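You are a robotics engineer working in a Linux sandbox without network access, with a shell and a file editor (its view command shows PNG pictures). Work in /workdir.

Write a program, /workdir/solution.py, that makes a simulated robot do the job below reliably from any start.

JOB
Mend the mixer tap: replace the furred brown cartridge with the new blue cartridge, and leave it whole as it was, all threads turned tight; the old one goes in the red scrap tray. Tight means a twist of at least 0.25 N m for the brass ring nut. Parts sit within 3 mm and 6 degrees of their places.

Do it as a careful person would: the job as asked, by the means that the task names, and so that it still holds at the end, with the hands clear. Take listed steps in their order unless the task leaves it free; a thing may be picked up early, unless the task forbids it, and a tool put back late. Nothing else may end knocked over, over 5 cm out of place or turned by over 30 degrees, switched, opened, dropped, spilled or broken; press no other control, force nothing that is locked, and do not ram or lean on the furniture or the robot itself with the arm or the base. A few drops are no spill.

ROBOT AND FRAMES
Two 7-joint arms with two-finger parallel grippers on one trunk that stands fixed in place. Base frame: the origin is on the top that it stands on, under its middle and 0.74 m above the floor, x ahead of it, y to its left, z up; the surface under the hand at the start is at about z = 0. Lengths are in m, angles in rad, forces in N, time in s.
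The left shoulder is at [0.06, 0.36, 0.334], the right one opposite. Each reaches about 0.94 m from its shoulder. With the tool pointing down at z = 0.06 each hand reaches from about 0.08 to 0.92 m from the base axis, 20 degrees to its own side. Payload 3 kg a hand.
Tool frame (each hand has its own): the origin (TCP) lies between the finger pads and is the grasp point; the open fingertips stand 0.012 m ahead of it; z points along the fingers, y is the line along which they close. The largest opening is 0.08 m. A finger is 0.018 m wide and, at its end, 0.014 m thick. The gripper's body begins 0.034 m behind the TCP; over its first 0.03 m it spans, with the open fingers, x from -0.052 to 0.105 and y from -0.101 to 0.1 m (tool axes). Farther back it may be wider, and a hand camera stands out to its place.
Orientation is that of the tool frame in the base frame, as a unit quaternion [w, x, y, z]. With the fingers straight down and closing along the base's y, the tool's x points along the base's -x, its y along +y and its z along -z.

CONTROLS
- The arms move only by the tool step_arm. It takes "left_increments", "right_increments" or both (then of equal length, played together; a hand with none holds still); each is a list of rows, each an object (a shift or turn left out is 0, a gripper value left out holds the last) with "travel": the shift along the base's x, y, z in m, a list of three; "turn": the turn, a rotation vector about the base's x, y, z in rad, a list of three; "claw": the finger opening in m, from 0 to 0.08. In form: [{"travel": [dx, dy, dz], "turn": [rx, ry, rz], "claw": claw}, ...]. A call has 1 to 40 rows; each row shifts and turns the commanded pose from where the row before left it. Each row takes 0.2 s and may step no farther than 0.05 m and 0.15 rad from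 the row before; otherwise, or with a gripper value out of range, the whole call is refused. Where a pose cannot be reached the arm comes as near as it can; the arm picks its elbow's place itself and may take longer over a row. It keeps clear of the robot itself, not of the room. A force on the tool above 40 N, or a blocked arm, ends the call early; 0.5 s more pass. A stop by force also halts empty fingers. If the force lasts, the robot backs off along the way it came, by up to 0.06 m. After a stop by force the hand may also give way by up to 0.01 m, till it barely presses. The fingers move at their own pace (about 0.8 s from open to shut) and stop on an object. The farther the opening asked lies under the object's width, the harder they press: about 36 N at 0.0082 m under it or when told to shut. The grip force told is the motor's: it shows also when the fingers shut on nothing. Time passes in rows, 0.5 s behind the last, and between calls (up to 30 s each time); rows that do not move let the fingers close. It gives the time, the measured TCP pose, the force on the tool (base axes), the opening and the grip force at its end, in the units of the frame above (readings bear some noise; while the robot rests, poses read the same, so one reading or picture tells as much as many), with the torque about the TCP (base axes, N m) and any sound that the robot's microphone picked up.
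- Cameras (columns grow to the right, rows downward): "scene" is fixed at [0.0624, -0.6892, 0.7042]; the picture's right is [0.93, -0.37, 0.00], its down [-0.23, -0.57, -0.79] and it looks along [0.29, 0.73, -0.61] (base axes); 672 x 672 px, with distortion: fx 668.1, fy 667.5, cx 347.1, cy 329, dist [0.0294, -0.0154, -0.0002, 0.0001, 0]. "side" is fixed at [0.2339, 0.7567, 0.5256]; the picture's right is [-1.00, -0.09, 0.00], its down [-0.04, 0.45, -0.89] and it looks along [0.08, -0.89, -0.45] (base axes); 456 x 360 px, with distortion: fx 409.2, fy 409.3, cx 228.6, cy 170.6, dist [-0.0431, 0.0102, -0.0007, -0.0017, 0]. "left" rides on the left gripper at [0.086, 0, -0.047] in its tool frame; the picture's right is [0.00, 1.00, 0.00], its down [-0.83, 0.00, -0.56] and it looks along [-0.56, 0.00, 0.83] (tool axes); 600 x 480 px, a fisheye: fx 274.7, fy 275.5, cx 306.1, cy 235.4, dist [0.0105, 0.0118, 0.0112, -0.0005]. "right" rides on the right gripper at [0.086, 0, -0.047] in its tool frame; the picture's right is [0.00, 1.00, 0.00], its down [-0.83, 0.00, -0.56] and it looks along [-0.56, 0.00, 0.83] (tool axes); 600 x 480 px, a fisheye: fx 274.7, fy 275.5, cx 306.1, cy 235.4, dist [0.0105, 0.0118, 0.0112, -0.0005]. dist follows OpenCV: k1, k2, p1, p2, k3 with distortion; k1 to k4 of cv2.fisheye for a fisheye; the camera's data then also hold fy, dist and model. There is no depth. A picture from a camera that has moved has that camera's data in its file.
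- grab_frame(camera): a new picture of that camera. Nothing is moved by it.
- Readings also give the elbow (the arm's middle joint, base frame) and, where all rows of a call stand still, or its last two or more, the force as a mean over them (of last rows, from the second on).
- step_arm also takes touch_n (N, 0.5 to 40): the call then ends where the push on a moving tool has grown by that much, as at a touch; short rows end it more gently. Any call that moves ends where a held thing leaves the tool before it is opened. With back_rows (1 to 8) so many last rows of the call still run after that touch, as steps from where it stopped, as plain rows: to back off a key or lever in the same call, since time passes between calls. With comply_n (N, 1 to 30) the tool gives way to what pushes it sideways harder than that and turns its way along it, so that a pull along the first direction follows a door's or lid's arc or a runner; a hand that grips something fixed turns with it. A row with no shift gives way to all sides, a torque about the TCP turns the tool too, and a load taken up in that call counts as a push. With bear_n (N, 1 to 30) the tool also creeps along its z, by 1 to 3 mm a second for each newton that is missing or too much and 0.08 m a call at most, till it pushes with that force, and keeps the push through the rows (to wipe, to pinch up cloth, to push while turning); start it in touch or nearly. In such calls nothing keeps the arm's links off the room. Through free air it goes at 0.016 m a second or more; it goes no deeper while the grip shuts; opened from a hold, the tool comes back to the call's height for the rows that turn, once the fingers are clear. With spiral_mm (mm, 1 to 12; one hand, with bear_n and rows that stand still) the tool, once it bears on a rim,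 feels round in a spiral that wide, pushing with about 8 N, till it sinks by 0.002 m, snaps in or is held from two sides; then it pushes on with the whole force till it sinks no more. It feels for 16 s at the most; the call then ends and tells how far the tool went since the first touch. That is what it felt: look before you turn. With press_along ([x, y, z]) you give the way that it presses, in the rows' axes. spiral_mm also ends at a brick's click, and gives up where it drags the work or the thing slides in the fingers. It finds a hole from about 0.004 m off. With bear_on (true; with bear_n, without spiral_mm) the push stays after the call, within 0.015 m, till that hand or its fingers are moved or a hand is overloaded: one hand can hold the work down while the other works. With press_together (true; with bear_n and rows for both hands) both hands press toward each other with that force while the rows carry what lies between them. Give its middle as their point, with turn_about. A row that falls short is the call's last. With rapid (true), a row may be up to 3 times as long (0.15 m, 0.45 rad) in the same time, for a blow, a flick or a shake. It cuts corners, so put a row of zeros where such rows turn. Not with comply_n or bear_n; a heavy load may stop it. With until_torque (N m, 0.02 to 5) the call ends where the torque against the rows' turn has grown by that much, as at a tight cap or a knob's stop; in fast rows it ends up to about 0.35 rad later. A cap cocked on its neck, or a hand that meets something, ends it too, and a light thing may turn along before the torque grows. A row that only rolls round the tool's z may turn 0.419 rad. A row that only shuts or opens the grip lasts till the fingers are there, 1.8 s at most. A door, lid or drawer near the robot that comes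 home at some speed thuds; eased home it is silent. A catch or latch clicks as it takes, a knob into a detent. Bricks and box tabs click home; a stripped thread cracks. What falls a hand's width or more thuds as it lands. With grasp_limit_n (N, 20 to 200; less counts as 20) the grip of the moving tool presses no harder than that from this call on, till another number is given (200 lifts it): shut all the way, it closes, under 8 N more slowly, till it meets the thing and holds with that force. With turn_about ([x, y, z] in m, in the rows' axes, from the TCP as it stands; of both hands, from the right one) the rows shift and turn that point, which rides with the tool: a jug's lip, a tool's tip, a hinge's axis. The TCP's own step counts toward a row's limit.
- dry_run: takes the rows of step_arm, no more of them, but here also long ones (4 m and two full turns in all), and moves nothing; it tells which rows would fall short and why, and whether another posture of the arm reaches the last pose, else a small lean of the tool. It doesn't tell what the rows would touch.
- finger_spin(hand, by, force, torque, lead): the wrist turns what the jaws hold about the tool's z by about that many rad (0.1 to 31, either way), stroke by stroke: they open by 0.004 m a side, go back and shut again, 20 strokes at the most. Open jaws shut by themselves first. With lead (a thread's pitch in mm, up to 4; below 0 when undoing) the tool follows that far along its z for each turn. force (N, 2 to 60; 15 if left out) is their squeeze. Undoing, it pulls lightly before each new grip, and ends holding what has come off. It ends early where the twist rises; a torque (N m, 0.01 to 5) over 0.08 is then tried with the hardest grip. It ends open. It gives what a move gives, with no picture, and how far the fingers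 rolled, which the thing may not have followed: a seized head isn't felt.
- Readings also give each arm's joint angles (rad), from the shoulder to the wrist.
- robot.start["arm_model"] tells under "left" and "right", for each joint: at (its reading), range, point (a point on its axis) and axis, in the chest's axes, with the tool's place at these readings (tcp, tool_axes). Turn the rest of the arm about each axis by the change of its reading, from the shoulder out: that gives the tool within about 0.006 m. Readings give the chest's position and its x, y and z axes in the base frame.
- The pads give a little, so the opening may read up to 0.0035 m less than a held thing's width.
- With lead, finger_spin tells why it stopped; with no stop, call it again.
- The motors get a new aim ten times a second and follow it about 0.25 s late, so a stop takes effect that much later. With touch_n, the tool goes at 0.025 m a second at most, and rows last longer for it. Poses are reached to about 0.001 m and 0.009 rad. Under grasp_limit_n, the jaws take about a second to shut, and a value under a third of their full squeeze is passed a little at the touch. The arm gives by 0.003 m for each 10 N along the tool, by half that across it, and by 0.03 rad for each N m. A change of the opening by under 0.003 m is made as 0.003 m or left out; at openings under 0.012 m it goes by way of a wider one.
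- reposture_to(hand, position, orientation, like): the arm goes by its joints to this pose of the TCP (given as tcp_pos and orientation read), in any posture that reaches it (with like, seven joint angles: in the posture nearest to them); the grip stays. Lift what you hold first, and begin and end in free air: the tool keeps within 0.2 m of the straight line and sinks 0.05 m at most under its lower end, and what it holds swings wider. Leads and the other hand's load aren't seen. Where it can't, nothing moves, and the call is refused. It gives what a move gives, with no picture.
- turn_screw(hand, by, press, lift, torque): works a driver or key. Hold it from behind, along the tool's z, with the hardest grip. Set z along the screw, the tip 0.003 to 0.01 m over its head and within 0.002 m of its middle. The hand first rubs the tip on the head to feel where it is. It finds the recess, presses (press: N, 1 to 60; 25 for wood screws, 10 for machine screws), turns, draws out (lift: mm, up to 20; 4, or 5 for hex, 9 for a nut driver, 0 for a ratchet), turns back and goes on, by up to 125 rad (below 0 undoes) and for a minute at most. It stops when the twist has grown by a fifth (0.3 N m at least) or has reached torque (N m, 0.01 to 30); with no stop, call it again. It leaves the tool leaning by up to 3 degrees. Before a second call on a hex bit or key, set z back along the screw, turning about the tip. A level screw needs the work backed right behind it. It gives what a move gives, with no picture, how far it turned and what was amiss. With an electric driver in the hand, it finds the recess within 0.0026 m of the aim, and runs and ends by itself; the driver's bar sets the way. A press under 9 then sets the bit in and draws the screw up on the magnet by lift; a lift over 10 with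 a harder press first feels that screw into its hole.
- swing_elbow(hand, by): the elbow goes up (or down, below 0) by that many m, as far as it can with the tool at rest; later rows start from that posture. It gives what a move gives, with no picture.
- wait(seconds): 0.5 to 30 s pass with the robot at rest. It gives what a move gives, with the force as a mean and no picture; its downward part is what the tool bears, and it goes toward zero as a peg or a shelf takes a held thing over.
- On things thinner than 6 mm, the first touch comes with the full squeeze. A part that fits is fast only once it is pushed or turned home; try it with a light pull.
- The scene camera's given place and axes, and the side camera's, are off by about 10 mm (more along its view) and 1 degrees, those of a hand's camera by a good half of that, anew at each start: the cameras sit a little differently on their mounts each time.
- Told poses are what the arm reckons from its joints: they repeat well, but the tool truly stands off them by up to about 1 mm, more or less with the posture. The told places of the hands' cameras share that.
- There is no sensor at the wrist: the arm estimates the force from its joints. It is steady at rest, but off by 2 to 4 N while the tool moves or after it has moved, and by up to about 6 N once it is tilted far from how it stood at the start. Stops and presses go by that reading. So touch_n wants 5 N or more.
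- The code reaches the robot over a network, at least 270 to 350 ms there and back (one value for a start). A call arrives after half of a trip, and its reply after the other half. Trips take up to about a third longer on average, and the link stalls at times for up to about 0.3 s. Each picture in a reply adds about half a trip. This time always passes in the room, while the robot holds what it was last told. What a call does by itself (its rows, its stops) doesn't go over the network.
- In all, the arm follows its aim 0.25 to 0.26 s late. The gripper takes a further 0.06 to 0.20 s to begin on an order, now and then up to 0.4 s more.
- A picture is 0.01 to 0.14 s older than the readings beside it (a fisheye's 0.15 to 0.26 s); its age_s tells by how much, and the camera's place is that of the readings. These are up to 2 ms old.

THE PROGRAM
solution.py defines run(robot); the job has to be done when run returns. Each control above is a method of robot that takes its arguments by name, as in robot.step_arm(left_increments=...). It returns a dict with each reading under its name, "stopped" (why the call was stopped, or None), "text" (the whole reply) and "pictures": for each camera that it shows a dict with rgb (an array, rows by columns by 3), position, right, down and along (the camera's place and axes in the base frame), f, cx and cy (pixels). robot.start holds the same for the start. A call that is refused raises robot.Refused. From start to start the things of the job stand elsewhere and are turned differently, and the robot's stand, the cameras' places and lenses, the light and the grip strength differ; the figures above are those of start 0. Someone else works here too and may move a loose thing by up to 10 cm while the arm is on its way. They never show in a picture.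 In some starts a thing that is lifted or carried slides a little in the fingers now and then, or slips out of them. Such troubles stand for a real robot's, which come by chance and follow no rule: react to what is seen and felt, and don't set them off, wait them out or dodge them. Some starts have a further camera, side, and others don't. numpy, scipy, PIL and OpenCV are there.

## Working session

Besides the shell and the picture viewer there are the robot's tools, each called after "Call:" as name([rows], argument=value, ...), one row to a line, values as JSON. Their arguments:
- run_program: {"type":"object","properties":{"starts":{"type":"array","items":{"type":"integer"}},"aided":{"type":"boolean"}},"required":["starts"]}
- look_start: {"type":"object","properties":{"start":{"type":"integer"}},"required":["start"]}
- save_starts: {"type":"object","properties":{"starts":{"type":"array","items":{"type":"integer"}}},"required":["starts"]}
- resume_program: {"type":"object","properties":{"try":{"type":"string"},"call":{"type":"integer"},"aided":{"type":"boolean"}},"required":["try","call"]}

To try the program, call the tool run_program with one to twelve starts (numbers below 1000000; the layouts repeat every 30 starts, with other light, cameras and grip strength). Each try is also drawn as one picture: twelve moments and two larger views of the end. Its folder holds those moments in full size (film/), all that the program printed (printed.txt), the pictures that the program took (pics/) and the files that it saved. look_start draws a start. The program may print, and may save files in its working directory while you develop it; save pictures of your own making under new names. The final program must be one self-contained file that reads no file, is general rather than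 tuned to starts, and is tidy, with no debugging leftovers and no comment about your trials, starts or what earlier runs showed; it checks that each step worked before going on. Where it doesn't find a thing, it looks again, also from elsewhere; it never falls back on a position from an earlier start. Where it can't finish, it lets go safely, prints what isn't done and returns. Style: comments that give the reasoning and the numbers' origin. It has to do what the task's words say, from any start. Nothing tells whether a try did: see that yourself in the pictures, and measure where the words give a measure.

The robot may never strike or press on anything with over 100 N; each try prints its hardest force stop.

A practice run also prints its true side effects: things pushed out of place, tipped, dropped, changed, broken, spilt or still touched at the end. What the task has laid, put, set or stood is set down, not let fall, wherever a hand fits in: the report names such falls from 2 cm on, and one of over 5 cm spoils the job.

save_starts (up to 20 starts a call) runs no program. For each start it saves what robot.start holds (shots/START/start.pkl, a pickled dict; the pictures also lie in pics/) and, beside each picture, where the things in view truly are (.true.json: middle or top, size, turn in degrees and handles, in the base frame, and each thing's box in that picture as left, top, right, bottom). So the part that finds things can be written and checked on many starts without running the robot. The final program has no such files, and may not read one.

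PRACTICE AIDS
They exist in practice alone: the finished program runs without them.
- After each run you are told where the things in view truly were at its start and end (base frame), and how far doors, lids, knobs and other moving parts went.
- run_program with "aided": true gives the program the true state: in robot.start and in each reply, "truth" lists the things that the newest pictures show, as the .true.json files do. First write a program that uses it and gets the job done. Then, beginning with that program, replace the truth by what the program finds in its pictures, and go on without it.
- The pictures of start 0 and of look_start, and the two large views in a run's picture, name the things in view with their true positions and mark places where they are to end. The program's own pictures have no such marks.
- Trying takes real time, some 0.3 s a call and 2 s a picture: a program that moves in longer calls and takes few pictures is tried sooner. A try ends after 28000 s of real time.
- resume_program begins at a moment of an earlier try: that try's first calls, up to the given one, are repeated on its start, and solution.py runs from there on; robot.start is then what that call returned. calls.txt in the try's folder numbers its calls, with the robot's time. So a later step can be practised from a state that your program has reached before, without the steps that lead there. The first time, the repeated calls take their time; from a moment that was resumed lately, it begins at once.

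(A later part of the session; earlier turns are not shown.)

```bash
cd /workdir/dev; wc -l src/*.py; ls; cat build.sh; cat final.py
```

```text
   13 src/p0_head.py
   67 src/p1_geometry.py
  148 src/p2_shapes.py
  208 src/p3_view.py
  193 src/p4_survey.py
  131 src/p5_find.py
  185 src/p6_arm.py
  301 src/p7_scout.py
  519 src/p8_job.py
 1765 total
build.sh
bundle.py
d1.py
d2.py
d3.py
d4.py
d5.py
d6.py
d7.py
dbase.py
devhook.py
e1.py
e10.py
e2.py
e3.py
e4.py
e5.py
e6.py
e7.py
e8.py
e9.py
ed.py
final.py
fix1.npy
h.py
mont.py
mount1.npy
mounts16.pkl
old_p7_job.py
src
t1.py
t2.py
t3.py
t4.py
t5.py
t6.py
v0.py
xlib.py
#!/bin/sh
cd /workdir/dev; cat src/p*.py devhook.py $1 > ../solution.py; python -c "import ast;ast.parse(open('../solution.py').read())"
"""builds ../solution.py without the development hooks and log lines"""
import ast, glob, re
text = ''.join(open(f).read() for f in sorted(glob.glob('/workdir/dev/src/p*.py')))
lines = text.split('\n')
drop = set()
for node in ast.walk(ast.parse(text)):
    if isinstance(node, ast.Expr) and isinstance(node.value, ast.Call) and getattr(node.value.func, 'id', '') == 'log':
        drop |= set(range(node.lineno - 1, node.end_lineno))
text = '\n'.join(l for i, l in enumerate(lines) if i not in drop).rstrip('\n') + '\n'
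text = re.sub(r'\n{4,}', '\n\n\n', text)
ast.parse(text)
assert not re.search(r'(?<![.\w])log\(', text)
open('/workdir/solution.py', 'w').write(text)
print(len(text.split('\n')), 'lines; longest', max(map(len, text.split('\n'))))
```

```bash
cd /workdir/dev; cat src/p0_head.py src/p6_arm.py
```

```text
"""Mends the mixer tap: the furred cartridge goes into the red tray, the blue one into the tap.

The right arm does all the work and sees by its hand's camera alone.
 1. It finds the tap by its granite slab, corrects the camera's mount on the slab's speckles,
    maps the free table top, and finds the red tray and the blue cartridge.
 2. It takes off lever, dome and ring nut, stands each on a free spot, and sets the old
    cartridge down in the red tray.
 3. It puts in the new cartridge with its lug in the slot, screws the nut down till the measured
    twist is enough, and presses dome and lever home till they snap.
Parts are found by fitting the edges of their shapes to the pictures: before each grip, in the
fingers before each fitting, and once more on their seats. A step that fails begins again with a
new look, so a part that has been moved or has slipped is searched for and taken up again.
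"""
# --------------------------------------------------------------------------------------------
# One arm
# --------------------------------------------------------------------------------------------

class Trouble(Exception):
    """A step didn't work; it may be tried again after a new look."""


class Lost(Exception):
    """Trying again has not helped, so the job can't be finished."""


FINGERS_DOWN = frame(turn=(np.pi, 0, 0))  # tool z down, tool x along the base's x


def tool_at(place, yaw, tilt=0.0):
    """A tool pose with its camera toward yaw; a tilt above 0 raises the camera's side."""
    return upright(*place, yaw) @ FINGERS_DOWN @ frame(turn=(0, tilt, 0))


def lean_and_yaw(pose):
    """Splits a tool's orientation into a yaw with the fingers down and the lean after it."""
    axis = np.cross(-UP, pose[:3, 2])
    size = np.linalg.norm(axis)
    lean = axis / (size + 1e-12) * np.arctan2(size, -pose[2, 2])
    return lean, heading(Rotation.from_rotvec(-lean).apply(pose[:3, 0]))


class Arm:
    # The wrist's roll, counted from where the camera faces the shoulder. The last joint's range
    # is 164 degrees either way from 45; 30 are kept for what the elbow's own moves take of it.
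    ROLL_MIDDLE, ROLL_SPAN = 45 * DEG, 134 * DEG

    def __init__(self, robot, side):
        self.robot, self.side = robot, side
        self.outward = 1 if side == 'left' else -1
        self.shoulder = np.array([0.06, 0.36 * self.outward, 0.334])
        self.mount = np.zeros(6)
        self.holding = None  # the width of what the fingers hold
        self.sounds = ''
        self.fell_short = False
        self.note(robot.start)
        self.aim = self.pose  # the commanded pose, from which all rows count

    def note(self, reply):
        self.reply = reply
        w, *xyz = reply[self.side + '_orientation']
        self.pose = frame(reply[self.side + '_tcp_pos'], Rotation.from_quat([*xyz, w]).as_rotvec())
        self.place = self.pose[:3, 3]
        self.opening = reply[self.side + '_width']
        self.force = np.array(reply[self.side + '_force'])
        self.twist = reply[self.side + '_torque'][2]
        self.sounds += ' '.join(line for line in reply['text'].splitlines() if 'heard' in line)

    def look(self):
        picture = self.robot.grab_frame(camera=self.side)['pictures'][self.side]
        return View(picture, self.place, self.opening, self.mount)

    def middle_yaw(self, place):
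        """The tool's yaw at this place with the last joint in the middle of its range."""
        return heading(self.shoulder - place) - self.outward * self.ROLL_MIDDLE

    def roll(self, pose):
        return wrap(lean_and_yaw(pose)[1] - self.middle_yaw(pose[:3, 3]))

    def reaches(self, pose):
        """The wrist, 0.21 m behind the TCP, has to keep off both arms' feet and within this one's length."""
        wrist = pose[:3, 3] - 0.21 * pose[:3, 2]
        return (0.285 < apart(wrist, self.shoulder) < 0.775 and apart(pose[:3, 3], self.shoulder) > 0.19
                and apart(wrist, self.shoulder * (1, -1, 1)) > 0.22 and abs(self.roll(pose)) < self.ROLL_SPAN)

    def can_go(self, *goals):
        """Whether the robot itself finds this way in reach and clear of its other arm."""
        reply = self.robot.dry_run(**{self.side + '_increments': self.rows(goals, 0.1, 0.35)})
        return 'fall short' not in reply['text']

    def play(self, rows, **options):
        """Runs rows of step_arm. Returns whether a touch, a force or a twist ended them early."""
        for first in range(0, len(rows), 40):
            batch = rows[first:first + 40]
            try:
                self.note(self.robot.step_arm(**{self.side + '_increments': batch}, **options))
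            except self.robot.Refused as refusal:
                raise Trouble(f'the robot refused a move ({refusal})') from None
            self.fell_short = 'out of reach' in self.reply['text']
            if self.reply['stopped'] or self.fell_short or 'bear_n' in options:
                self.aim = self.pose  # the robot has taken a new aim about here
            else:
                for row in batch:
                    place = self.aim[:3, 3] + row.get('travel', 0)
                    self.aim = frame(turn=row.get('turn', (0, 0, 0))) @ self.aim
                    self.aim[:3, 3] = place
            if self.holding is not None and self.opening < self.holding / 2:
                self.holding = None
                raise Trouble('the part slipped out of the fingers')
            if self.reply['stopped']:
                return True
            if self.fell_short:
                break
        return False

    def way(self, start, goal, pace, turn_pace):
        """Poses on the straight way after the start, up to the goal. The wrist never rolls across its stops."""
        place, (lean, yaw) = start[:3, 3], lean_and_yaw(start)
        shift, leaning = goal[:3, 3] - place, lean_and_yaw(goal)[0] - lean
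        rolling = self.roll(goal) - self.roll(start) + wrap(self.middle_yaw(goal[:3, 3]) - self.middle_yaw(place))
        count = int(max(np.linalg.norm(shift) / pace, (np.linalg.norm(leaning) + abs(rolling)) / turn_pace)) + 1
        return [frame(place + share * shift, lean + share * leaning) @ tool_at((0, 0, 0), yaw + share * rolling)
                for share in np.arange(1, count + 1) / count]

    def rows(self, goals, pace, turn_pace=0.14):
        """The rows of step_arm that lead from the aim through the goals."""
        poses = [self.aim]
        for goal in goals:
            poses += self.way(poses[-1], goal, pace, turn_pace)
        return [{'travel': (b - a)[:3, 3].tolist(), 'turn': Rotation.from_matrix(b[:3, :3] @ a[:3, :3].T).as_rotvec().tolist()}
                for a, b in zip(poses, poses[1:])]

    def move(self, *goals, opening=None):
        """Through free air, by way of all the goals: 0.2 m/s empty and 0.125 m/s with a part."""
        rows = self.rows(goals, 0.04 if self.holding is None else 0.025)
        if opening is not None:
            rows[0]['claw'] = opening
        if self.play(rows):
            raise Trouble('the hand met something on its way')
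        if self.fell_short and np.linalg.norm(self.place - goals[-1][:3, 3]) > 0.02:
            raise Trouble('a pose was out of reach')
        # Readings scatter by 0.4 mm round the true aim, so they correct the reckoned one by a share.
        off = inverse(self.aim) @ self.pose
        share = 0.35 if np.linalg.norm(off[:3, 3]) < 1.5 * MM else 1.0
        self.aim = self.aim @ frame(share * off[:3, 3], share * Rotation.from_matrix(off[:3, :3]).as_rotvec())

    def settle(self, goal):
        """Moves there, and again while more than the arm's usual scatter is left."""
        for _ in range(4):
            self.move(goal)
            off = inverse(goal) @ self.pose
            if np.linalg.norm(off[:3, 3]) < 0.7 * MM and Rotation.from_matrix(off[:3, :3]).magnitude() < 0.01:
                return
        if self.fell_short:
            raise Trouble('a pose was out of reach')

    def feel(self, shift, push=8.0, pace=4 * MM):
        """Moves slowly by the shift, or till something resists. Returns whether something did.

        The force is told 2 to 4 N off in motion, so a stop counts only if it comes twice at one spot.
        """
        goal, way = self.aim[:3, 3] + shift, np.array(shift) / np.linalg.norm(shift)
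        for attempt in range(8):
            before, aim = self.place, self.aim
            rest = (goal - aim[:3, 3]) @ way
            count = int(abs(rest) / pace) + 1
            if not self.play([{'travel': (way * rest / count).tolist()}] * count, touch_n=push):
                return False
            self.aim = shifted(aim, way * ((self.place - aim[:3, 3]) @ way))  # it stays on the rows' line
            if attempt and (self.place - before) @ way < 1 * MM:
                break
        return True

    def press(self, force, rows=({},) * 7, lift=0.0, **options):
        """Pushes straight down with that force through the rows, then takes the push off and lifts."""
        self.play(list(rows), bear_n=force, press_along=[0, 0, -1], **options)
        self.play([{'travel': [0, 0, 0.3 * MM * force + lift]}])  # the arm gives by 3 mm for each 10 N
        self.aim = self.pose

    def spin(self, angle, **options):
        """Rolls the wrist by that angle, anticlockwise as seen from above."""
        count = int(abs(angle) / 0.35) + 1
        return self.play([{'turn': (-self.aim[:3, 2] * angle / count).tolist()}] * count, **options)

    def grip(self, width):
        """Shuts the fingers on something of that width. The pads give by up to 3.5 mm; a tray's rim adds 3."""
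        before = self.opening
        self.play([{'claw': 0.0}, {}, {}])
        found = self.opening
        if not -4 * MM < found - width < 2 * MM:
            self.open(before)
            raise Trouble(f'the fingers shut to {found / MM:.0f} mm, not to {width / MM:.0f} mm')
        self.holding = width

    def open(self, opening):
        self.holding = None
        self.play([{'claw': min(opening, 0.08)}, {}])
```

```bash
cd /workdir/dev; cat src/p7_scout.py
```

```text
# --------------------------------------------------------------------------------------------
# Getting about, and keeping track of where things are
# --------------------------------------------------------------------------------------------

CRUISE = 0.25    # at this TCP height a held cartridge's foot passes 15 mm over the fitted lever
STANDOFF = 0.05  # from where the last look before a grip is taken
RIM = 0.028      # the height that clears a tray
SEEN = 0.19      # a part's edges agree by 0.25 to 0.5 where it is, and by under 0.15 elsewhere


def finger_points(opening):
    """Points (tool frame) on the fingers, which thicken toward their roots."""
    return np.vstack([grid(np.array([-0.009, 0.009]), side * (opening / 2 + np.array([0, thick])), z).reshape(-1, 3)
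                      for side in (-1, 1) for thick, z in ((0.014, 0.012), (0.018, -0.005), (0.03, -0.02))])


# Points (tool frame) on the palm, the camera and the wrist.
HAND = np.vstack([grid(np.linspace(-0.052, 0.04, 7), np.linspace(-0.1, 0.1, 14), z).reshape(-1, 3) for z in (-0.034, -0.09)]
                 + [grid(np.linspace(0.055, 0.105, 4), np.linspace(-0.025, 0.025, 4), z).reshape(-1, 3) for z in (-0.034, -0.07)]
                 + [radius * toward(angle) + z * UP for angle in np.arange(0, 360, 20) * DEG
                    for radius, z in ((0.055, -0.14), (0.09, -0.21), (0.07, -0.27))])
APPROACH = np.vstack([HAND, HAND - STANDOFF * UP])  # the room that it takes up as it comes and goes


class Scout:
    """The right arm does all the work: it reaches the tap and both trays. The left keeps away."""

    def __init__(self, robot):
        self.arm, self.idle_arm = Arm(robot, 'right'), Arm(robot, 'left')
        self.tap = self.pattern = self.table = self.tray = None
        self.lying = {}   # the last known pose of each loose part
        self.held = None  # the held part's pose in the tool frame
        self.misses = []  # tool poses at which a grip has failed

    def route(self, goal):
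        """Up, off the wall, across and down to the goal. Near the leaflet the way goes higher."""
        ends, height, limit = (self.arm.aim, goal), CRUISE, np.inf
        if self.table is not None:
            line = np.linspace(*(pose[:3, 3] * (1, 1, 0) + 0.2 * UP for pose in ends), 20)
            height += 0.09 * (self.table.gap(line) < 0.1)
            limit = self.table.wall - 0.13  # the palm needs 0.115 m to turn round
        start, end = (shifted(pose, UP * max(height - pose[2, 3], 0)) for pose in ends)
        detour = [shifted(pose, (limit - pose[0, 3], 0, 0)) for pose in (start, end) if pose[0, 3] > limit]
        return [start, *detour, end, goal]

    def travel(self, goal, opening=None):
        up, *onward = self.route(goal)
        self.arm.move(up)
        self.arm.move(*onward, opening=opening)

    def carry_low(self, part, goal):
        """Takes the held part to the goal no higher than need be, so that it can't fall far if it slips."""
        poses = {other: self.seat(other) for other in (LEVER, DOME, NUT, OLD, NEW)} | self.lying
        things = [(other.shape, pose) for other, pose in poses.items() if other is not part] + self.screens()
        body = np.vstack([HAND, finger_points(self.arm.holding), carry(self.held, part.points)])
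        for height in np.arange(max(self.arm.aim[2, 3], goal[2, 3]), CRUISE, 5 * MM):
            start, end = (shifted(pose, (height - pose[2, 3]) * UP) for pose in (self.arm.aim, goal))
            swept = np.vstack([carry(pose, body) for pose in self.arm.way(start, end, 0.012, 0.1)])
            # 5 cm clears the trays, and a dome that has been moved; 12 mm allow for a slide in the fingers.
            if swept[:, 2].min() > 0.05 and self.table.gap(swept) > 0.012 and not any(
                    shape.contains(carry(inverse(pose), swept), 0.012).any() for shape, pose in things):
                if not self.arm.can_go(start, end, goal):
                    break
                log('low', round(height, 3))
                self.arm.move(start)
                return self.arm.move(end, goal)
        self.travel(goal)

    def is_safe(self, tool):
        """Whether the hand gets there without meeting the wall, the leaflet or the tap."""
        if self.table is None:
            return True
        swept = carry(tool, APPROACH)
        return self.table.gap(swept) > 5 * MM and (
            self.on_tap(tool) or not WHOLE_TAP.contains(carry(inverse(self.tap), swept), 3 * MM).any())

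    def first_possible(self, tools):
        """The first of these tool poses that the arm can safely get to, or None."""
        refused = []
        for tool in filter(self.is_safe, filter(self.arm.reaches, tools)):
            if not any(np.allclose(tool, other, atol=0.2) and apart(tool[:3, 3], other[:3, 3]) < 0.025 for other in refused):
                if self.arm.can_go(*self.route(tool @ frame(-STANDOFF * UP)), tool):
                    return tool
                refused.append(tool)
        return None

    def crowding(self, tool, opening, but=None):
        """How badly the hand would stand in the way of things there; 0 if it is clear of all."""
        hand, fingers = carry(tool, HAND), carry(tool, finger_points(opening))
        points = np.vstack([hand, fingers])
        things = [(part.shape, pose) for part, pose in self.lying.items() if part is not but]
        things += [(SLAB, self.tap), (BODY if but in self.lying and self.on_tap(self.lying[but]) else WHOLE_TAP, self.tap)]
        count = 0
        for shape, pose in things:
            inside = carry(inverse(pose), points)
            count += shape.contains(inside, 8 * MM).any() and 1 + 2 * shape.contains(inside, 1 * MM).any()
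        # The trays' rims are 25 mm high and run just inside where the bare wood ends.
        count += 2 * ((fingers[:, 2] < RIM) & (abs(self.table.free(fingers) + 0.004) < 0.012)).any()
        floor = np.where(self.table.free(hand) > 0.01, 0.004, RIM)
        return count + 50 * max(0.025 - self.table.gap(points), 0) + 300 * max((floor - hand[:, 2]).max(), 0)

    def is_clear(self, tool):
        return self.table is None or self.crowding(tool, 0.08) == 0

    def look_from(self, place, yaw=np.pi, rather=()):
        """A picture from that place with the camera toward yaw, or from as near as the arm gets.

        rather: tool poses to be tried before all that.
        """
        changes = sorted(((shift, turn) for shift in level_spread(240, 20) for turn in np.arange(-90, 91, 30) * DEG),
                         key=lambda change: np.linalg.norm(change[0]) + 0.06 * abs(change[1]))
        tools = itertools.chain(rather, (tool_at(place + shift, yaw + turn) for shift, turn in changes))
        tool = self.first_possible(filter(self.is_clear, tools))
        if tool is None:
            raise Trouble('there is no place to look from')
        self.travel(tool, 0.08 if self.held is None else None)
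        return self.arm.look()

    def look_over(self, spot):
        """A picture from above the spot, or else from beside it, with the camera turned to it."""
        place = np.array([spot[0], spot[1], CRUISE])
        ways = sorted(np.arange(0, 360, 30) * DEG, key=lambda way: abs(way - np.pi))
        return self.look_from(place, rather=(tool_at(place + aside * toward(way), way)
                                             for aside in (0, 0.05, 0.1, 0.15) for way in ways))

    def look_round(self, spot):
        """Up to four close pictures of the spot, from all sides and about 35 degrees off the vertical."""
        views = []
        for way in self.arm.middle_yaw(spot) + np.array([-135, -45, 45, 135]) * DEG:
            tools = (tool_at(spot + aside * toward(way) - CAMERA[0, 3] * toward(way + turn) + height * UP, way + turn)
                     for aside, height in ((0.125, 0.10), (0.09, 0.08), (0.125, 0.15), (0.07, 0.11), (0.125, 0.23))
                     for turn in np.array([0, -20, 20, -40, 40]) * DEG)
            tool = self.first_possible(filter(self.is_clear, tools))
            if tool is not None:
                self.travel(tool, 0.08)
                views.append(self.arm.look())
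        return views or [self.look_over(spot)]

    # ---- the first look round ----

    def survey(self):
        """Finds the tap and the red tray and maps the table. Returns the pictures from over the tap."""
        aside = np.array([0.24, 0.88, 0.42])
        self.idle_arm.move(tool_at(aside, self.idle_arm.middle_yaw(aside)))
        views = [self.look_from(np.array([0.36, -0.27, 0.40]))]
        for x, y in ((0.30, 0.05), (0.24, -0.05), (0.38, 0.12), (0.30, 0.0)):
            views.append(self.look_from(np.array([x, y, 0.40])))
            if self.measure_tap(spot_tap(views[-1]), views):
                break
        else:
            raise Trouble('the tap was not found')
        self.tray = self.table.red_tray(views[0])
        return views[1:]

    def measure_tap(self, guesses, views):
        """Six more views from round the slab fix the camera's mount, the tap's pose and its pattern."""
        if not guesses:
            return False
        middle = carry(guesses[0], np.array([0.04, 0, 0]))
        places = [middle + 0.055 * toward(k * 144 * DEG) + UP * (0.25, 0.31)[k % 2] for k in range(6)]
        close = [self.look_from(place, self.arm.middle_yaw(place) + (46 * k - 115) * DEG) for k, place in enumerate(places)]
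        if calibrate(close, guesses[0]) > 0.6 * MM:
            self.arm.mount[:] = 0
            return False
        fits = [fit_slab(close, fit_slab(close, guess, 8)[0], 3) for guess in guesses]
        tap, slab = max(fits, key=lambda fit: fit[1] + rate(close, DOME.shape, fit[0] @ frame(DOME.seat * UP)))
        log('tap', tap[:2, 3], heading(tap[:3, 0]) / DEG, slab, self.arm.mount * 1000)
        if slab < 0.15:
            return False
        views += close
        self.tap, self.pattern = tap, np.median([speckle_map(view, tap) for view in close], 0)
        self.table = Table(views, tap)
        return True

    # ---- the tap and the tray ----

    def seat(self, part):
        return self.tap @ upright(0, 0, part.seat, part.key or 0.0)

    def on_tap(self, pose):
        return apart(pose[:3, 3], self.tap[:3, 3]) < 0.04 and pose[2, 3] > 0.1

    def see_tap(self, view):
        """Updates the tap's pose from this view, or else from farther up. Returns whether all is as it was."""
        tap = tracked = track_tap(view, self.tap, self.pattern)
        for x, y in ((0, 0), (-0.06, 0.06), (0.06, -0.06)):
            if tap is None:
                view = self.look_from(self.tap[:3, 3] + (x, y, 0.38))
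                poses = (track_tap(view, guess, self.pattern) for guess in [self.tap] + spot_tap(view))
                tap = next((pose for pose in poses if pose is not None), None)
        if tap is None:
            raise Trouble('the tap is out of sight')
        change, self.tap = inverse(self.tap) @ tap, tap
        return tracked is not None and np.linalg.norm(change[:3, 3]) < 3 * MM and abs(heading(change[:3, 0])) < 0.05

    def see_tray(self):
        """Finds the red tray anew, looking first where it was. Returns the picture."""
        spots = [] if self.tray is None else [self.tray, self.tray + (0.05, 0.05, 0)]
        for x, y, _ in spots + self.sweep(self.tap[:3, 3]):
            view = self.look_from(np.array([x, y, 0.32]))
            tray = self.table.red_tray(view)
            if tray is not None:
                self.tray = tray
                return view
        raise Trouble('the red tray was not found')

    # ---- loose parts ----

    def screens(self):
        return [(BODY, self.tap), (SLAB, self.tap)]

    def sweep(self, near):
        """Spots that cover the table top, the nearest first."""
        spots = grid(np.arange(0.07, 0.7, 0.18), np.arange(-0.63, 0.5, 0.18), 0).reshape(-1, 3)
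        return sorted(spots[self.table.room(spots) > -0.04], key=lambda spot: apart(spot, near))

    def see_part(self, part, view, drag=8):
        """Updates a loose part's pose from this view. Returns whether it still is about where it was."""
        pose, agreement = find_near(view, part, self.lying[part], self.screens(), drag)
        log('see', part.name, round(agreement, 2), pose=pose, part=part)
        if agreement > SEEN:
            self.lying[part] = pose
        return agreement > SEEN

    def see_held(self, part, view):
        held, agreement = find_held(view, part, self.held)
        log('held', part.name, round(agreement, 2), pose=view.tool @ held, part=part)
        if agreement > SEEN / 2:  # the fingers hide some of it, and there is no doubt that it is there
            self.held = held

    def open_ground(self, part):
        """A test of points: whether the part could lie there, in the arm's reach."""
        others = [carry(pose, other.middle) for other, pose in self.lying.items() if other is not part] + [self.tap[:3, 3]]
        return lambda points: ((self.table.room(points) > 0) & (np.hypot(*(points - self.arm.shoulder)[:, :2].T) < 0.85)
                               & np.all([np.hypot(*(points - other)[:, :2].T) > 0.03 for other in others], 0))

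    def best_trial(self, part, views, trials, level=False):
        """Pose and agreement of the trial that suits the views best. level: the trials' height and lean are sure."""
        trials, behind = list(trials), self.screens()
        guesses = [guess if level else at_best_distance(views, view, part, guess, behind) for view in views
                   for guess in best_guesses(view, part, trials, behind, 8 // len(views) + 2 * (not level))]
        rise = 2 * MM * (len(views) > 1)  # as onto a tray's floor; one view can't tell that
        freedom = (3 * MM, 3 * MM, rise, 0.03, 0.03, 0.05) if level else (3 * MM,) * 3 + (0.08,) * 3
        return best_fit(views, part, [guess for guess in guesses if right_colour(views, part, guess, self.table.grey)],
                        freedom, behind=behind)

    def candidates(self, part, views, around, reach):
        """For each way that the part can rest, its best pose within reach and the agreement; best first."""
        fits = [self.best_trial(part, views, resting_trials(part, [rest], around, reach, self.tap, self.open_ground(part)), True)
                for rest in part.rests]
        log('candidates', part.name, [(round(float(fit[1]), 2), fit[0] is not None and carry(fit[0], part.middle).round(3).tolist()) for fit in fits])
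        return sorted(fits, key=lambda fit: -fit[1])

    def examine(self, part, spot):
        """Looks at the spot from all sides. If the part is there, notes its pose and returns True."""
        views = self.look_round(spot)
        if spot[2] > 0.1:
            pose, agreement = self.best_trial(part, views, seated_trials(part, self.tap))
            odd_trials = tumbled_trials(part, self.tap)
        else:
            pose, agreement = self.candidates(part, views, spot, 0)[0]
            odd_trials = resting_trials(part, part.leans, spot, 0, self.tap, self.open_ground(part))
        if agreement < 1.5 * SEEN:
            odd = self.best_trial(part, views, odd_trials)
            log('odd', round(agreement, 2), round(odd[1], 2), pose=odd[0], part=part)
            if odd[1] > 1.2 * max(agreement, SEEN):  # among so many trials, some fit a little by chance
                pose, agreement = odd
        log('examine', part.name, len(views), round(agreement, 2), pose=pose, part=part)
        if agreement < SEEN:
            return False
        self.lying[part] = self.with_lug(views, pose) if part is NEW and pose[2, 2] > 0.7 else pose
        return True

    def with_lug(self, views, pose):
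        """The square stem tells the cartridge's turn only to a quarter; the lug tells the rest."""
        quarters = [pose @ upright(0, 0, 0, k * np.pi / 2) for k in range(4)]
        if self.on_tap(pose) and pose[2, 3] < NEW.seat + 0.012:  # that deep, the lug is in its slot
            return max(quarters, key=lambda quarter: quarter[:3, 0] @ self.seat(NEW)[:3, 0])
        # If no view shows it, it is on a side that none faced; the look in the hand checks that guess.
        quarters.sort(key=lambda quarter: quarter[0, 0])
        scores = [lug_shows(views, quarter) for quarter in quarters]
        pose = quarters[np.argmax([SEEN if score is None else score for score in scores])]
        log('lug', [c and round(float(c), 2) for c in scores], pose=pose, part=NEW)
        return pose

    def search(self, part, near):
        """Finds a part whose place is in doubt: on the tap, round where it last was, then anywhere."""
        if near[2] > 0.1 and apart(near, self.tap[:3, 3]) < 0.2:  # the hand goes on for a while after a slip
            self.see_tap(self.look_over(self.tap[:3, 3]))
            if self.examine(part, carry(self.seat(part), part.middle)):
                return
        for spot in [near] + self.sweep(near):
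            tried = []
            for pose, agreement in self.candidates(part, [self.look_over(spot)], spot, 0.12):
                if agreement > 0.7 * SEEN and all(apart(carry(pose, part.middle), other) > 0.02 for other in tried):
                    tried.append(carry(pose, part.middle))
                    if self.examine(part, tried[-1]):
                        return
        raise Lost(f'the {part.name} was not found')
```

```bash
cd /workdir/dev; cat src/p8_job.py | head -420
```

```text
# --------------------------------------------------------------------------------------------
# The job
# --------------------------------------------------------------------------------------------

PITCH = 1.5 * MM    # of the nut's thread, which is 3.3 turns long
STROKE = 216 * DEG  # of the wrist, about the middle of its range
TILTS = np.arange(-35, 61, 5) * DEG  # beyond these the camera or the palm would meet the table


def usual_tilt(part):
    """The red tray stands so near the shoulder that only a tilted hand gets into it."""
    return 22 * DEG if part is OLD else 0.0


def skew(part, held):
    """By how much the axis of a part held like this differs from that in its usual grip."""
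    return float(np.arccos(np.clip(held[:3, 2] @ tool_at((0, 0, 0), 0, usual_tilt(part))[2, :3], -1, 1)))


def opening_for(width):
    return min(width + 0.022, 0.08)


def grasps(part, pose):
    """Tool poses whose fingers close on the part and keep off the rest of it, each with the width there."""
    standing, on_side = pose[2, 2] > 0.7, abs(pose[2, 2]) < 0.7
    both_ways = np.array([0, np.pi])
    if on_side:
        yaws = heading(pose[:3, 2]) + both_ways
    elif part is LEVER:  # upside down, it has to be turned about the length of its arm
        yaws = heading(pose[:3, 0]) + both_ways + (0 if standing else np.pi / 2)
    else:
        yaws = heading(pose[:3, 0]) + np.arange(0, 360, 10) * DEG
    # A fallen lever is taken by its very foot, and with the tips alone so that the foot can come down first.
    holds = [(carry(pose, (part.grip if standing else part.low_grip) * UP), yaws, part.width,
              7 if part is LEVER and not standing else 0)]
    if part is LEVER:  # where its hub is hemmed in, it can be moved by its arm, which is 15 x 6 mm
        holds += [(carry(pose, np.array([x, 0, 0.019])) + 2 * MM * UP, heading(pose[:3, 0]) + both_ways,
                   0.006 if on_side else 0.015, 0) for x in (0.04, 0.06, 0.08)]
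    elif on_side:  # one that has rolled against something can be moved by its two ends; a hollow one by their rims
        length = part.points[:, 2].max()
        rim = part.width / 2 - 4 * MM if len(part.shape.bore) else 0.0
        holds.append((carry(pose, length / 2 * UP) + rim * UP, yaws + np.pi / 2, length, 0))
    points = carry(pose, part.points)
    for place, yaws, width, least in holds:
        for tool in (tool_at(place, yaw, tilt) for yaw in yaws for tilt in TILTS):
            for back in np.arange(least, 9) * MM:  # ever shallower, till palm and fingertips are clear
                shallow = tool @ frame(-back * UP)
                x, y, z = carry(inverse(shallow), points).T
                fouled = part is LEVER and ((abs(y) > width / 2 + 4 * MM) & (abs(x) < 0.0105) & (z < 0.0135)).any()
                tips = carry(shallow, finger_points(0))[:, 2].min()
                if not fouled and z.min() > -0.031 and tips > points[:, 2].min() + 2 * MM:
                    yield shallow, width
                    break


def stances(part, held):
    """Tool poses that put a part held like this on a level top at the origin, each with how awkward that is.

    Best is a lean from which it rights itself (squat parts tip at about 45 degrees, a cartridge
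    at 30), next one from which it rolls on its side (past 110 degrees it drops on its head).
    The lower its middle, the less it falls.
    """
    level = np.arctan2(-held[0, 2], -held[2, 2])  # the tilt at which the part is upright
    for tilt in TILTS + (level + 2.5 * DEG) % (5 * DEG) - 2.5 * DEG:
        tool = tool_at((0, 0, 0), 0, tilt)
        pose = tool @ held
        lowest = min(carry(where, points)[:, 2].min() - gap for where, points, gap in (
            (pose, part.points, 0), (tool, finger_points(0), 2 * MM), (tool, HAND, 4 * MM)))
        lean = np.arccos(np.clip(pose[2, 2], -1, 1))
        rights_itself = lean < (35 if part.width > 0.6 * part.points[:, 2].max() else 20) * DEG
        awkward = 3 * lean if rights_itself else 6 + 3 * abs(lean - np.pi / 2) + 4 * (lean > 109 * DEG)
        yield (shifted(tool, -pose[:3, 3] * (1, 1, 0) - lowest * UP),
               awkward + 100 * (carry(pose, part.middle)[2] - lowest))


class Job(Scout):
    setbacks = 0  # in the present step

    # ---- taking and leaving ----

    def lower_round(self, part, tool, pose, width):
        """Brings the open fingers from the standoff round the part at that pose and shuts them."""
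        self.arm.settle(tool @ frame(-0.035 * UP))
        self.misses.append(tool)
        if self.arm.feel(0.035 * tool[:3, 2], push=10):
            raise Trouble(f'the fingers met something at the {part.name}')
        self.arm.grip(width)
        self.misses.pop()
        self.held = inverse(tool) @ pose

    def release(self, part, opening=None):
        self.lying[part], self.held = self.arm.pose @ self.held, None
        self.arm.open(opening or opening_for(self.arm.holding))

    def cheapest(self, options, complaint):
        """Of options (cost, tool pose, detail), the pose and detail of the cheapest that is possible."""
        options = sorted(options, key=lambda option: option[0])
        best = self.first_possible(tool for _, tool, _ in options)
        if best is None:
            raise Trouble(complaint)
        log('cheapest', next(round(c, 2) for c, t, w in options if t is best), 'tilt', round(np.arcsin(best[2, 0]) / DEG))
        return next((tool, detail) for _, tool, detail in options if tool is best)

    def best_grasp(self, part):
        """The grip that is nearest to the usual one, or best for standing the part up, and leaves the hand room."""
        pose, options = self.lying[part], []
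        for tool, width in grasps(part, pose):
            if not self.arm.reaches(tool):
                continue
            held = inverse(tool) @ pose
            cost = 5 * self.crowding(tool, opening_for(width), but=part) + 8 * (width != part.width)
            cost += 3 * skew(part, held) if pose[2, 2] > 0.7 else min(awkward for _, awkward in stances(part, held))
            # What was in the way before is passed best with the fingers closing another way.
            cost += sum(4 * (miss[:3, 1] @ tool[:3, 1]) ** 4 + 2 * np.allclose(miss, tool, atol=0.15)
                        for miss in self.misses if apart(miss[:3, 3], tool[:3, 3]) < 0.015)
            if part in (NEW, LEVER) and pose[2, 2] > 0.7:  # the camera should see the lug or arm
                cost += 0.5 * abs(lean_and_yaw(inverse(held))[1]) + 7 * (not self.arm.reaches(self.seat(part) @ inverse(held)))
            else:
                cost += 0.2 * abs(wrap(lean_and_yaw(tool)[1] - np.pi))
            options.append((cost, tool, width))
        return self.cheapest(options, f'the {part.name} is out of reach')

    def pick_up(self, part):
        """Grips a loose part. A last look from close by shows whether it has been moved meanwhile."""
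        before = self.lying[part]
        tool, width = self.best_grasp(part)
        log('grasp', width, 'skew', round(skew(part, inverse(tool) @ before) / DEG))
        self.travel(tool @ frame(-STANDOFF * UP), opening_for(width))
        if not self.see_part(part, self.arm.look()):
            raise Trouble(f'the {part.name} is no longer where it was')
        pose, middle = self.lying[part], carry(before, part.middle)
        yaw = heading((pose[:3, :3] @ before[:3, :3].T)[:, 0])
        self.lower_round(part, shifted(turned(tool, yaw * UP, middle), carry(pose, part.middle) - middle), pose, width)
        del self.lying[part]
        if self.on_tap(pose):
            self.draw_up(part)
        else:
            self.arm.move(self.arm.aim @ frame(-STANDOFF * UP))  # back along the way that is known to be free

    def fetch(self, part):
        """Ends with a loose part in its usual grip. A fallen one is stood up a quarter turn at a time."""
        for turns in range(6):
            middle = carry(self.lying[part], part.middle)
            if self.setbacks or turns or not self.see_part(part, self.look_over(middle)):
                self.search(part, middle)
            pose = self.lying[part]
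            if part is NUT and self.on_tap(pose) and pose[2, 3] < NUT.seat + 0.008:
                del self.lying[NUT]
                return self.unscrew(at_least=0)
            self.pick_up(part)
            if skew(part, self.held) < 35 * DEG and pose[2, 2] > 0.7 and self.arm.holding == part.width:
                return
            self.park(part)
        raise Trouble(f'the {part.name} does not stand up')

    def take(self, part):
        """Ends with the part in the fingers, be it from its seat or from wherever it lies."""
        if part in self.lying:
            self.fetch(part)
        elif self.held is None and part is NUT:
            self.unscrew()
        elif self.held is None:
            self.pull_off(part)

    def parking(self):
        """Spots on the bare top in easy reach, 4 cm apart; first the one that leaves the hand the most room."""
        spots = Table.PLANE[::2, ::2].reshape(-1, 3)

        def distance(point):
            return np.hypot(*(spots - point)[:, :2].T)

        gaps = [1.6 * self.table.free(spots)]
        gaps += [distance(carry(self.tap, np.array([x, 0, 0]))) - 0.05 for x in (0, 0.09, 0.17)]
        gaps += [distance(carry(pose, np.array([x, 0, 0]))) for other, pose in self.lying.items()
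                 for x in ((0, 0.07) if other is LEVER else (0,))]
        if self.tray is not None:
            gaps.append(1.6 * (distance(self.tray) - 0.08))
        score = (3 * np.minimum(np.min(gaps, 0), 0.11) + 1.3 * np.minimum(self.table.room(spots), 0.2)
                 - 0.1 * distance(self.tap[:3, 3]))
        handy = ((abs(distance(self.arm.shoulder) - 0.5) < 0.18) & (distance(self.idle_arm.shoulder) > 0.42)
                 & (spots[:, 0] > 0.26))
        chosen = []
        while handy.any() and len(chosen) < 8:
            chosen.append(spots[handy][score[handy].argmax()])
            handy &= (distance(chosen[-1]) > 0.04) & (np.min(gaps, 0) > 0.06)
        return chosen

    def placing(self, part, spots):
        """The spot, and the tool's pose there, to stand the held part on, or else to lay it on its side."""
        options = []
        for stance, awkward in sorted(stances(part, self.held), key=lambda option: option[1])[:8]:
            for (rank, spot), yaw in itertools.product(enumerate(spots), np.arange(0, 360, 15) * DEG):
                tool = upright(*spot, yaw) @ stance
                if not self.arm.reaches(tool):
                    continue
                pose = tool @ self.held
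                cost = awkward + 5 * self.crowding(tool, opening_for(self.arm.holding)) + 0.4 * rank + 0.2 * abs(yaw - np.pi)
                if part is LEVER:  # all of its arm has to be over bare wood
                    cost += 100 * max(0.025 - self.table.free(carry(pose, part.points)).min(), 0)
                if pose[2, 2] < 0.7:  # the next grip leans toward its head, and needs room and reach for that
                    after = tool_at(spot + 0.02 * UP, heading(pose[:3, 2]), -20 * DEG)
                    cost += 3 * self.crowding(after, opening_for(part.width)) + 3 * (not self.arm.reaches(after))
                options.append((cost, tool, spot))
        return self.cheapest(options, f'there is no way to set the {part.name} down')

    def set_down(self, part, spots):
        """Lowers the held part by feel till it bears on one of the spots, lets go and backs off."""
        tool, spot = self.placing(part, spots)
        pose = tool @ self.held
        log('placing', spot, 'lean', round(np.arccos(min(pose[2, 2], 1)) / DEG))
        self.carry_low(part, shifted(tool, 0.035 * UP))
        self.see_held(part, self.arm.look())
        planned, tool = tool[2, 3], pose @ inverse(self.held)
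        low, high = sorted((planned, tool[2, 3]))  # it may have slid or only seem to, so feel for both heights
        self.arm.move(shifted(tool, (high + 0.025 - tool[2, 3]) * UP))
        if not self.arm.feel((low - high - 0.04) * UP, push=7) or self.arm.place[2] > high + 0.012:
            self.table.mark_taken(spot)
            raise Trouble(f'the {part.name} did not come down on the bare top')
        self.release(part)
        if pose[2, 2] > 0.8:
            self.lying[part] = upright(*self.lying[part][:2, 3], spot[2], heading(pose[:3, 0])) @ part.rests[0]
        if part is DOME:
            self.shake_off(part)
        self.arm.move(self.arm.aim @ frame(-STANDOFF * UP))
        self.see_part(part, self.arm.look(), drag=15)

    def shake_off(self, part):
        """The thin dome can cling to a pad as the fingers open. A short lift shows it, a rub frees it."""
        down, pose = self.arm.aim, self.lying[part]
        rub = [{}] * 3 + [{'travel': (way * 3 * MM * down[:3, 0] * (1, 1, 0)).tolist()} for way in [1] * 4 + [-1] * 4]
        for _ in range(5):
            self.arm.move(shifted(down, 0.012 * UP))
            view = self.arm.look()
            shifts = spread((view.tool[:3, 0], -2, 2, 1), (view.tool[:3, 1], -14, 14, 1))
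            left, lifted = (scan(view, part.shape, shifted(pose, rise * UP), shifts).max() for rise in (0, 0.012))
            log('shake', round(left, 2), round(lifted, 2))
            if left > lifted:
                return
            self.arm.move(down)
            self.arm.press(10, rub, lift=0.004)
        self.arm.grip(part.width)
        self.held = inverse(down) @ self.lying.pop(part)
        raise Trouble(f'the {part.name} clings to a finger')

    def park(self, part):
        self.set_down(part, self.parking())

    # ---- taking the tap apart ----

    def hover_over_tap(self, plan, opening=None):
        """Goes to the pose that plan gives for the tap as it stands. Returns the view from there."""
        for _ in range(4):
            self.travel(plan(), opening)
            view = self.arm.look()
            if self.see_tap(view):
                return view
        raise Trouble('the tap does not stay in place')

    def pull_off(self, part):
        """Grips a part that is pushed onto or into the tap and draws it straight up."""
        spins = (0, 180) if part is LEVER else sorted(range(-180, 180, 30), key=lambda spin: abs(spin + 60))
        grasp = self.first_possible(self.seat(part) @ tool_at(part.grip * UP, spin * DEG, usual_tilt(part)) for spin in spins)
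        if grasp is None:
            raise Trouble(f'the {part.name} is out of reach')
        grasp = inverse(self.tap) @ grasp
        self.hover_over_tap(lambda: self.tap @ grasp @ frame(-STANDOFF * UP), opening_for(part.width))
        self.lower_round(part, self.tap @ grasp, self.seat(part), part.width)
        self.draw_up(part)

    def draw_up(self, part):
        """Lifts the held part clear of the tap's mouth, by no more force than a push fit takes."""
        rise = part.mouth + 0.006 - part.lowest(self.arm.pose @ self.held)
        if rise > 0 and self.arm.feel(rise * UP, push=25):
            self.release(part)
            raise Trouble(f'the {part.name} does not come off')

    def nut_grip(self, roll, rise=0.0):
        place = self.tap[:3, 3] + (NUT.seat + NUT.grip + 0.001 + rise) * UP  # 1 mm more keeps the palm off the stem
        return tool_at(place, self.arm.middle_yaw(place) + roll)

    def regrip_nut(self, roll, rise=0.0):
        """Lets go, rolls the wrist back and centres the open fingers on the nut."""
        self.release(NUT, NUT.width + 0.012)
        self.arm.spin(roll - self.arm.roll(self.arm.aim))
        self.arm.settle(self.nut_grip(roll, rise))

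    def grip_nut(self):
        self.arm.grip(NUT.width)
        self.held = frame(NUT.grip * UP) @ FINGERS_DOWN
        del self.lying[NUT]

    def stroke(self, way, **options):
        """One stroke on the gripped nut: way 1 undoes, -1 does up. Returns the turns made."""
        before = self.arm.roll(self.arm.pose)
        self.arm.play([{'travel': [0, 0, way * PITCH * STROKE / (2 * np.pi)]}])  # the thread's rise, given in advance
        self.arm.spin(way * STROKE / 2 - self.arm.roll(self.arm.aim), **options)
        return abs(self.arm.roll(self.arm.pose) - before) / (2 * np.pi)

    def unscrew(self, at_least=3.5):
        """Undoes the nut; after so many turns, a light pull after each stroke tells whether it is free."""
        self.hover_over_tap(lambda: shifted(self.nut_grip(-STROKE / 2), STANDOFF * UP), opening_for(NUT.width))
        self.lower_round(NUT, self.nut_grip(-STROKE / 2), self.seat(NUT), NUT.width)
        turns = 0.0
        for _ in range(12):
            turns += self.stroke(1)
            if turns > at_least and not self.arm.feel(0.01 * UP, push=7, pace=1.5 * MM):
                return self.draw_up(NUT)
            self.regrip_nut(-STROKE / 2, min(turns + 0.6, 3.3) * PITCH - 0.001)
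            self.grip_nut()
        self.release(NUT)
        raise Trouble('the ring nut does not come off')

    def lay_aside(self, part):
        self.take(part)
        self.park(part)

    def scrap(self, part):
        if self.setbacks > 6 and part in self.lying and self.is_scrapped():
            return  # it has slipped into the tray, and lies too close to the rim to be gripped
        self.take(part)
        self.see_tray()
        out = (self.tray - self.arm.shoulder) * (1, 1, 0)
        distance = np.linalg.norm(out)
        self.set_down(part, [self.tray + out / distance * np.clip(0.235 - distance, 0, 0.03) + 0.004 * UP])
        if not self.is_scrapped():
            raise Trouble('the old cartridge is not in the red tray')

    def is_scrapped(self):
        """The tray is 0.13 m square, so within 5.5 cm of its middle the cartridge is inside the rim."""
        view = self.see_tray()
        return self.see_part(OLD, view) and apart(carry(self.lying[OLD], OLD.middle), self.tray) < 0.055

    def recheck_scrap(self, part):
        if self.setbacks:
            self.scrap(part)
        elif not self.is_scrapped():
            raise Trouble('the old cartridge is no longer in the red tray')

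    # ---- putting it together ----

    def offer(self, part, height):
        """The tool's pose with the held part's foot at this height on the tap's axis."""
        pose = shifted(self.seat(part), (height - part.seat) * UP)
        tool = pose @ inverse(self.held)
        if part.key is None:  # any way round will do
            yaw = self.arm.middle_yaw(self.tap[:3, 3]) - 60 * DEG
            tool = pose @ upright(0, 0, 0, yaw - lean_and_yaw(tool)[1]) @ inverse(self.held)
        return tool

    def has_entered(self, part):
        return (self.arm.pose @ self.held)[2, 3] < (part.seat + part.mouth) / 2

    def insert(self, part):
        """Lowers the held part onto its seat by feel. It is measured in the fingers just before."""
        for attempt in range(3):
            view = self.hover_over_tap(lambda: self.offer(part, 0.195))
            self.see_held(part, view)
            lug = lug_shows([view], view.tool @ self.held) if part is NEW else None
            if skew(part, self.held) > 40 * DEG or lug is not None and lug < SEEN:
                break
            self.arm.settle(self.offer(part, part.mouth + 0.006))
            view = self.arm.look()
            if not self.see_tap(view):
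                continue
            self.see_held(part, view)
            self.arm.settle(self.offer(part, part.mouth + 0.003))
            self.arm.sounds = ''
            self.arm.feel(-(part.mouth - part.seat + 0.009) * UP, pace=2.5 * MM)
            log('foot', part.name, (self.arm.pose @ self.held)[2, 3] - part.seat)
            if attempt and not self.has_entered(part):
                self.coax(part)
            if self.has_entered(part):
                return
            self.draw_up(part)
        self.park(part)
        raise Trouble(f'the {part.name} does not go in')

    def coax(self, part):
        """Feels round for the mouth, or turns to and fro for the key, under a light push."""
        if (self.arm.pose @ self.held)[2, 3] > part.mouth - 0.004:
            self.arm.press(8, spiral_mm=3)
        if part.key is not None and not self.has_entered(part):
            step = 2.5 * DEG
            self.arm.press(6, [{'turn': [0, 0, way * step]} for way in [1] * 5 + [-1] * 10 + [1] * 5])
        self.arm.feel(-0.02 * UP, pace=2.5 * MM)
        log('coaxed', part.name, (self.arm.pose @ self.held)[2, 3] - part.seat)

    def nut_is_tight(self):
        """Turns the nut on in small steps and reads the twist at rest, against that of the empty hand."""
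        def twists(count):
            readings = []
            for _ in range(count):
                self.arm.spin(-0.05)
                readings.append(self.arm.twist)
            return np.array(readings)

        self.regrip_nut(0.5)
        idle = twists(5)
        self.grip_nut()
        loaded = twists(12)
        log('twist', idle, loaded)
        return np.sort(loaded)[-2] - np.median(idle) > 0.3  # the job asks for 0.25 N m

    def screw_down(self):
        turns = 0.0
        for _ in range(14):
            self.regrip_nut(STROKE / 2, max(3.3 - turns, 0) * PITCH / 2)
            self.grip_nut()
            made = self.stroke(-1, until_torque=0.45)
            turns += made
            log('turns', turns)
            if (turns > 2.8 or made < 0.15) and self.nut_is_tight():
                return
        self.release(NUT)
        raise Trouble('the ring nut does not get tight')

    def snap_home(self, part):
        """Presses a push fit home with the fingertips: a grip would loosen it again as it opens."""
        tips = part.seat + part.points[:, 2].max() + 0.012
```

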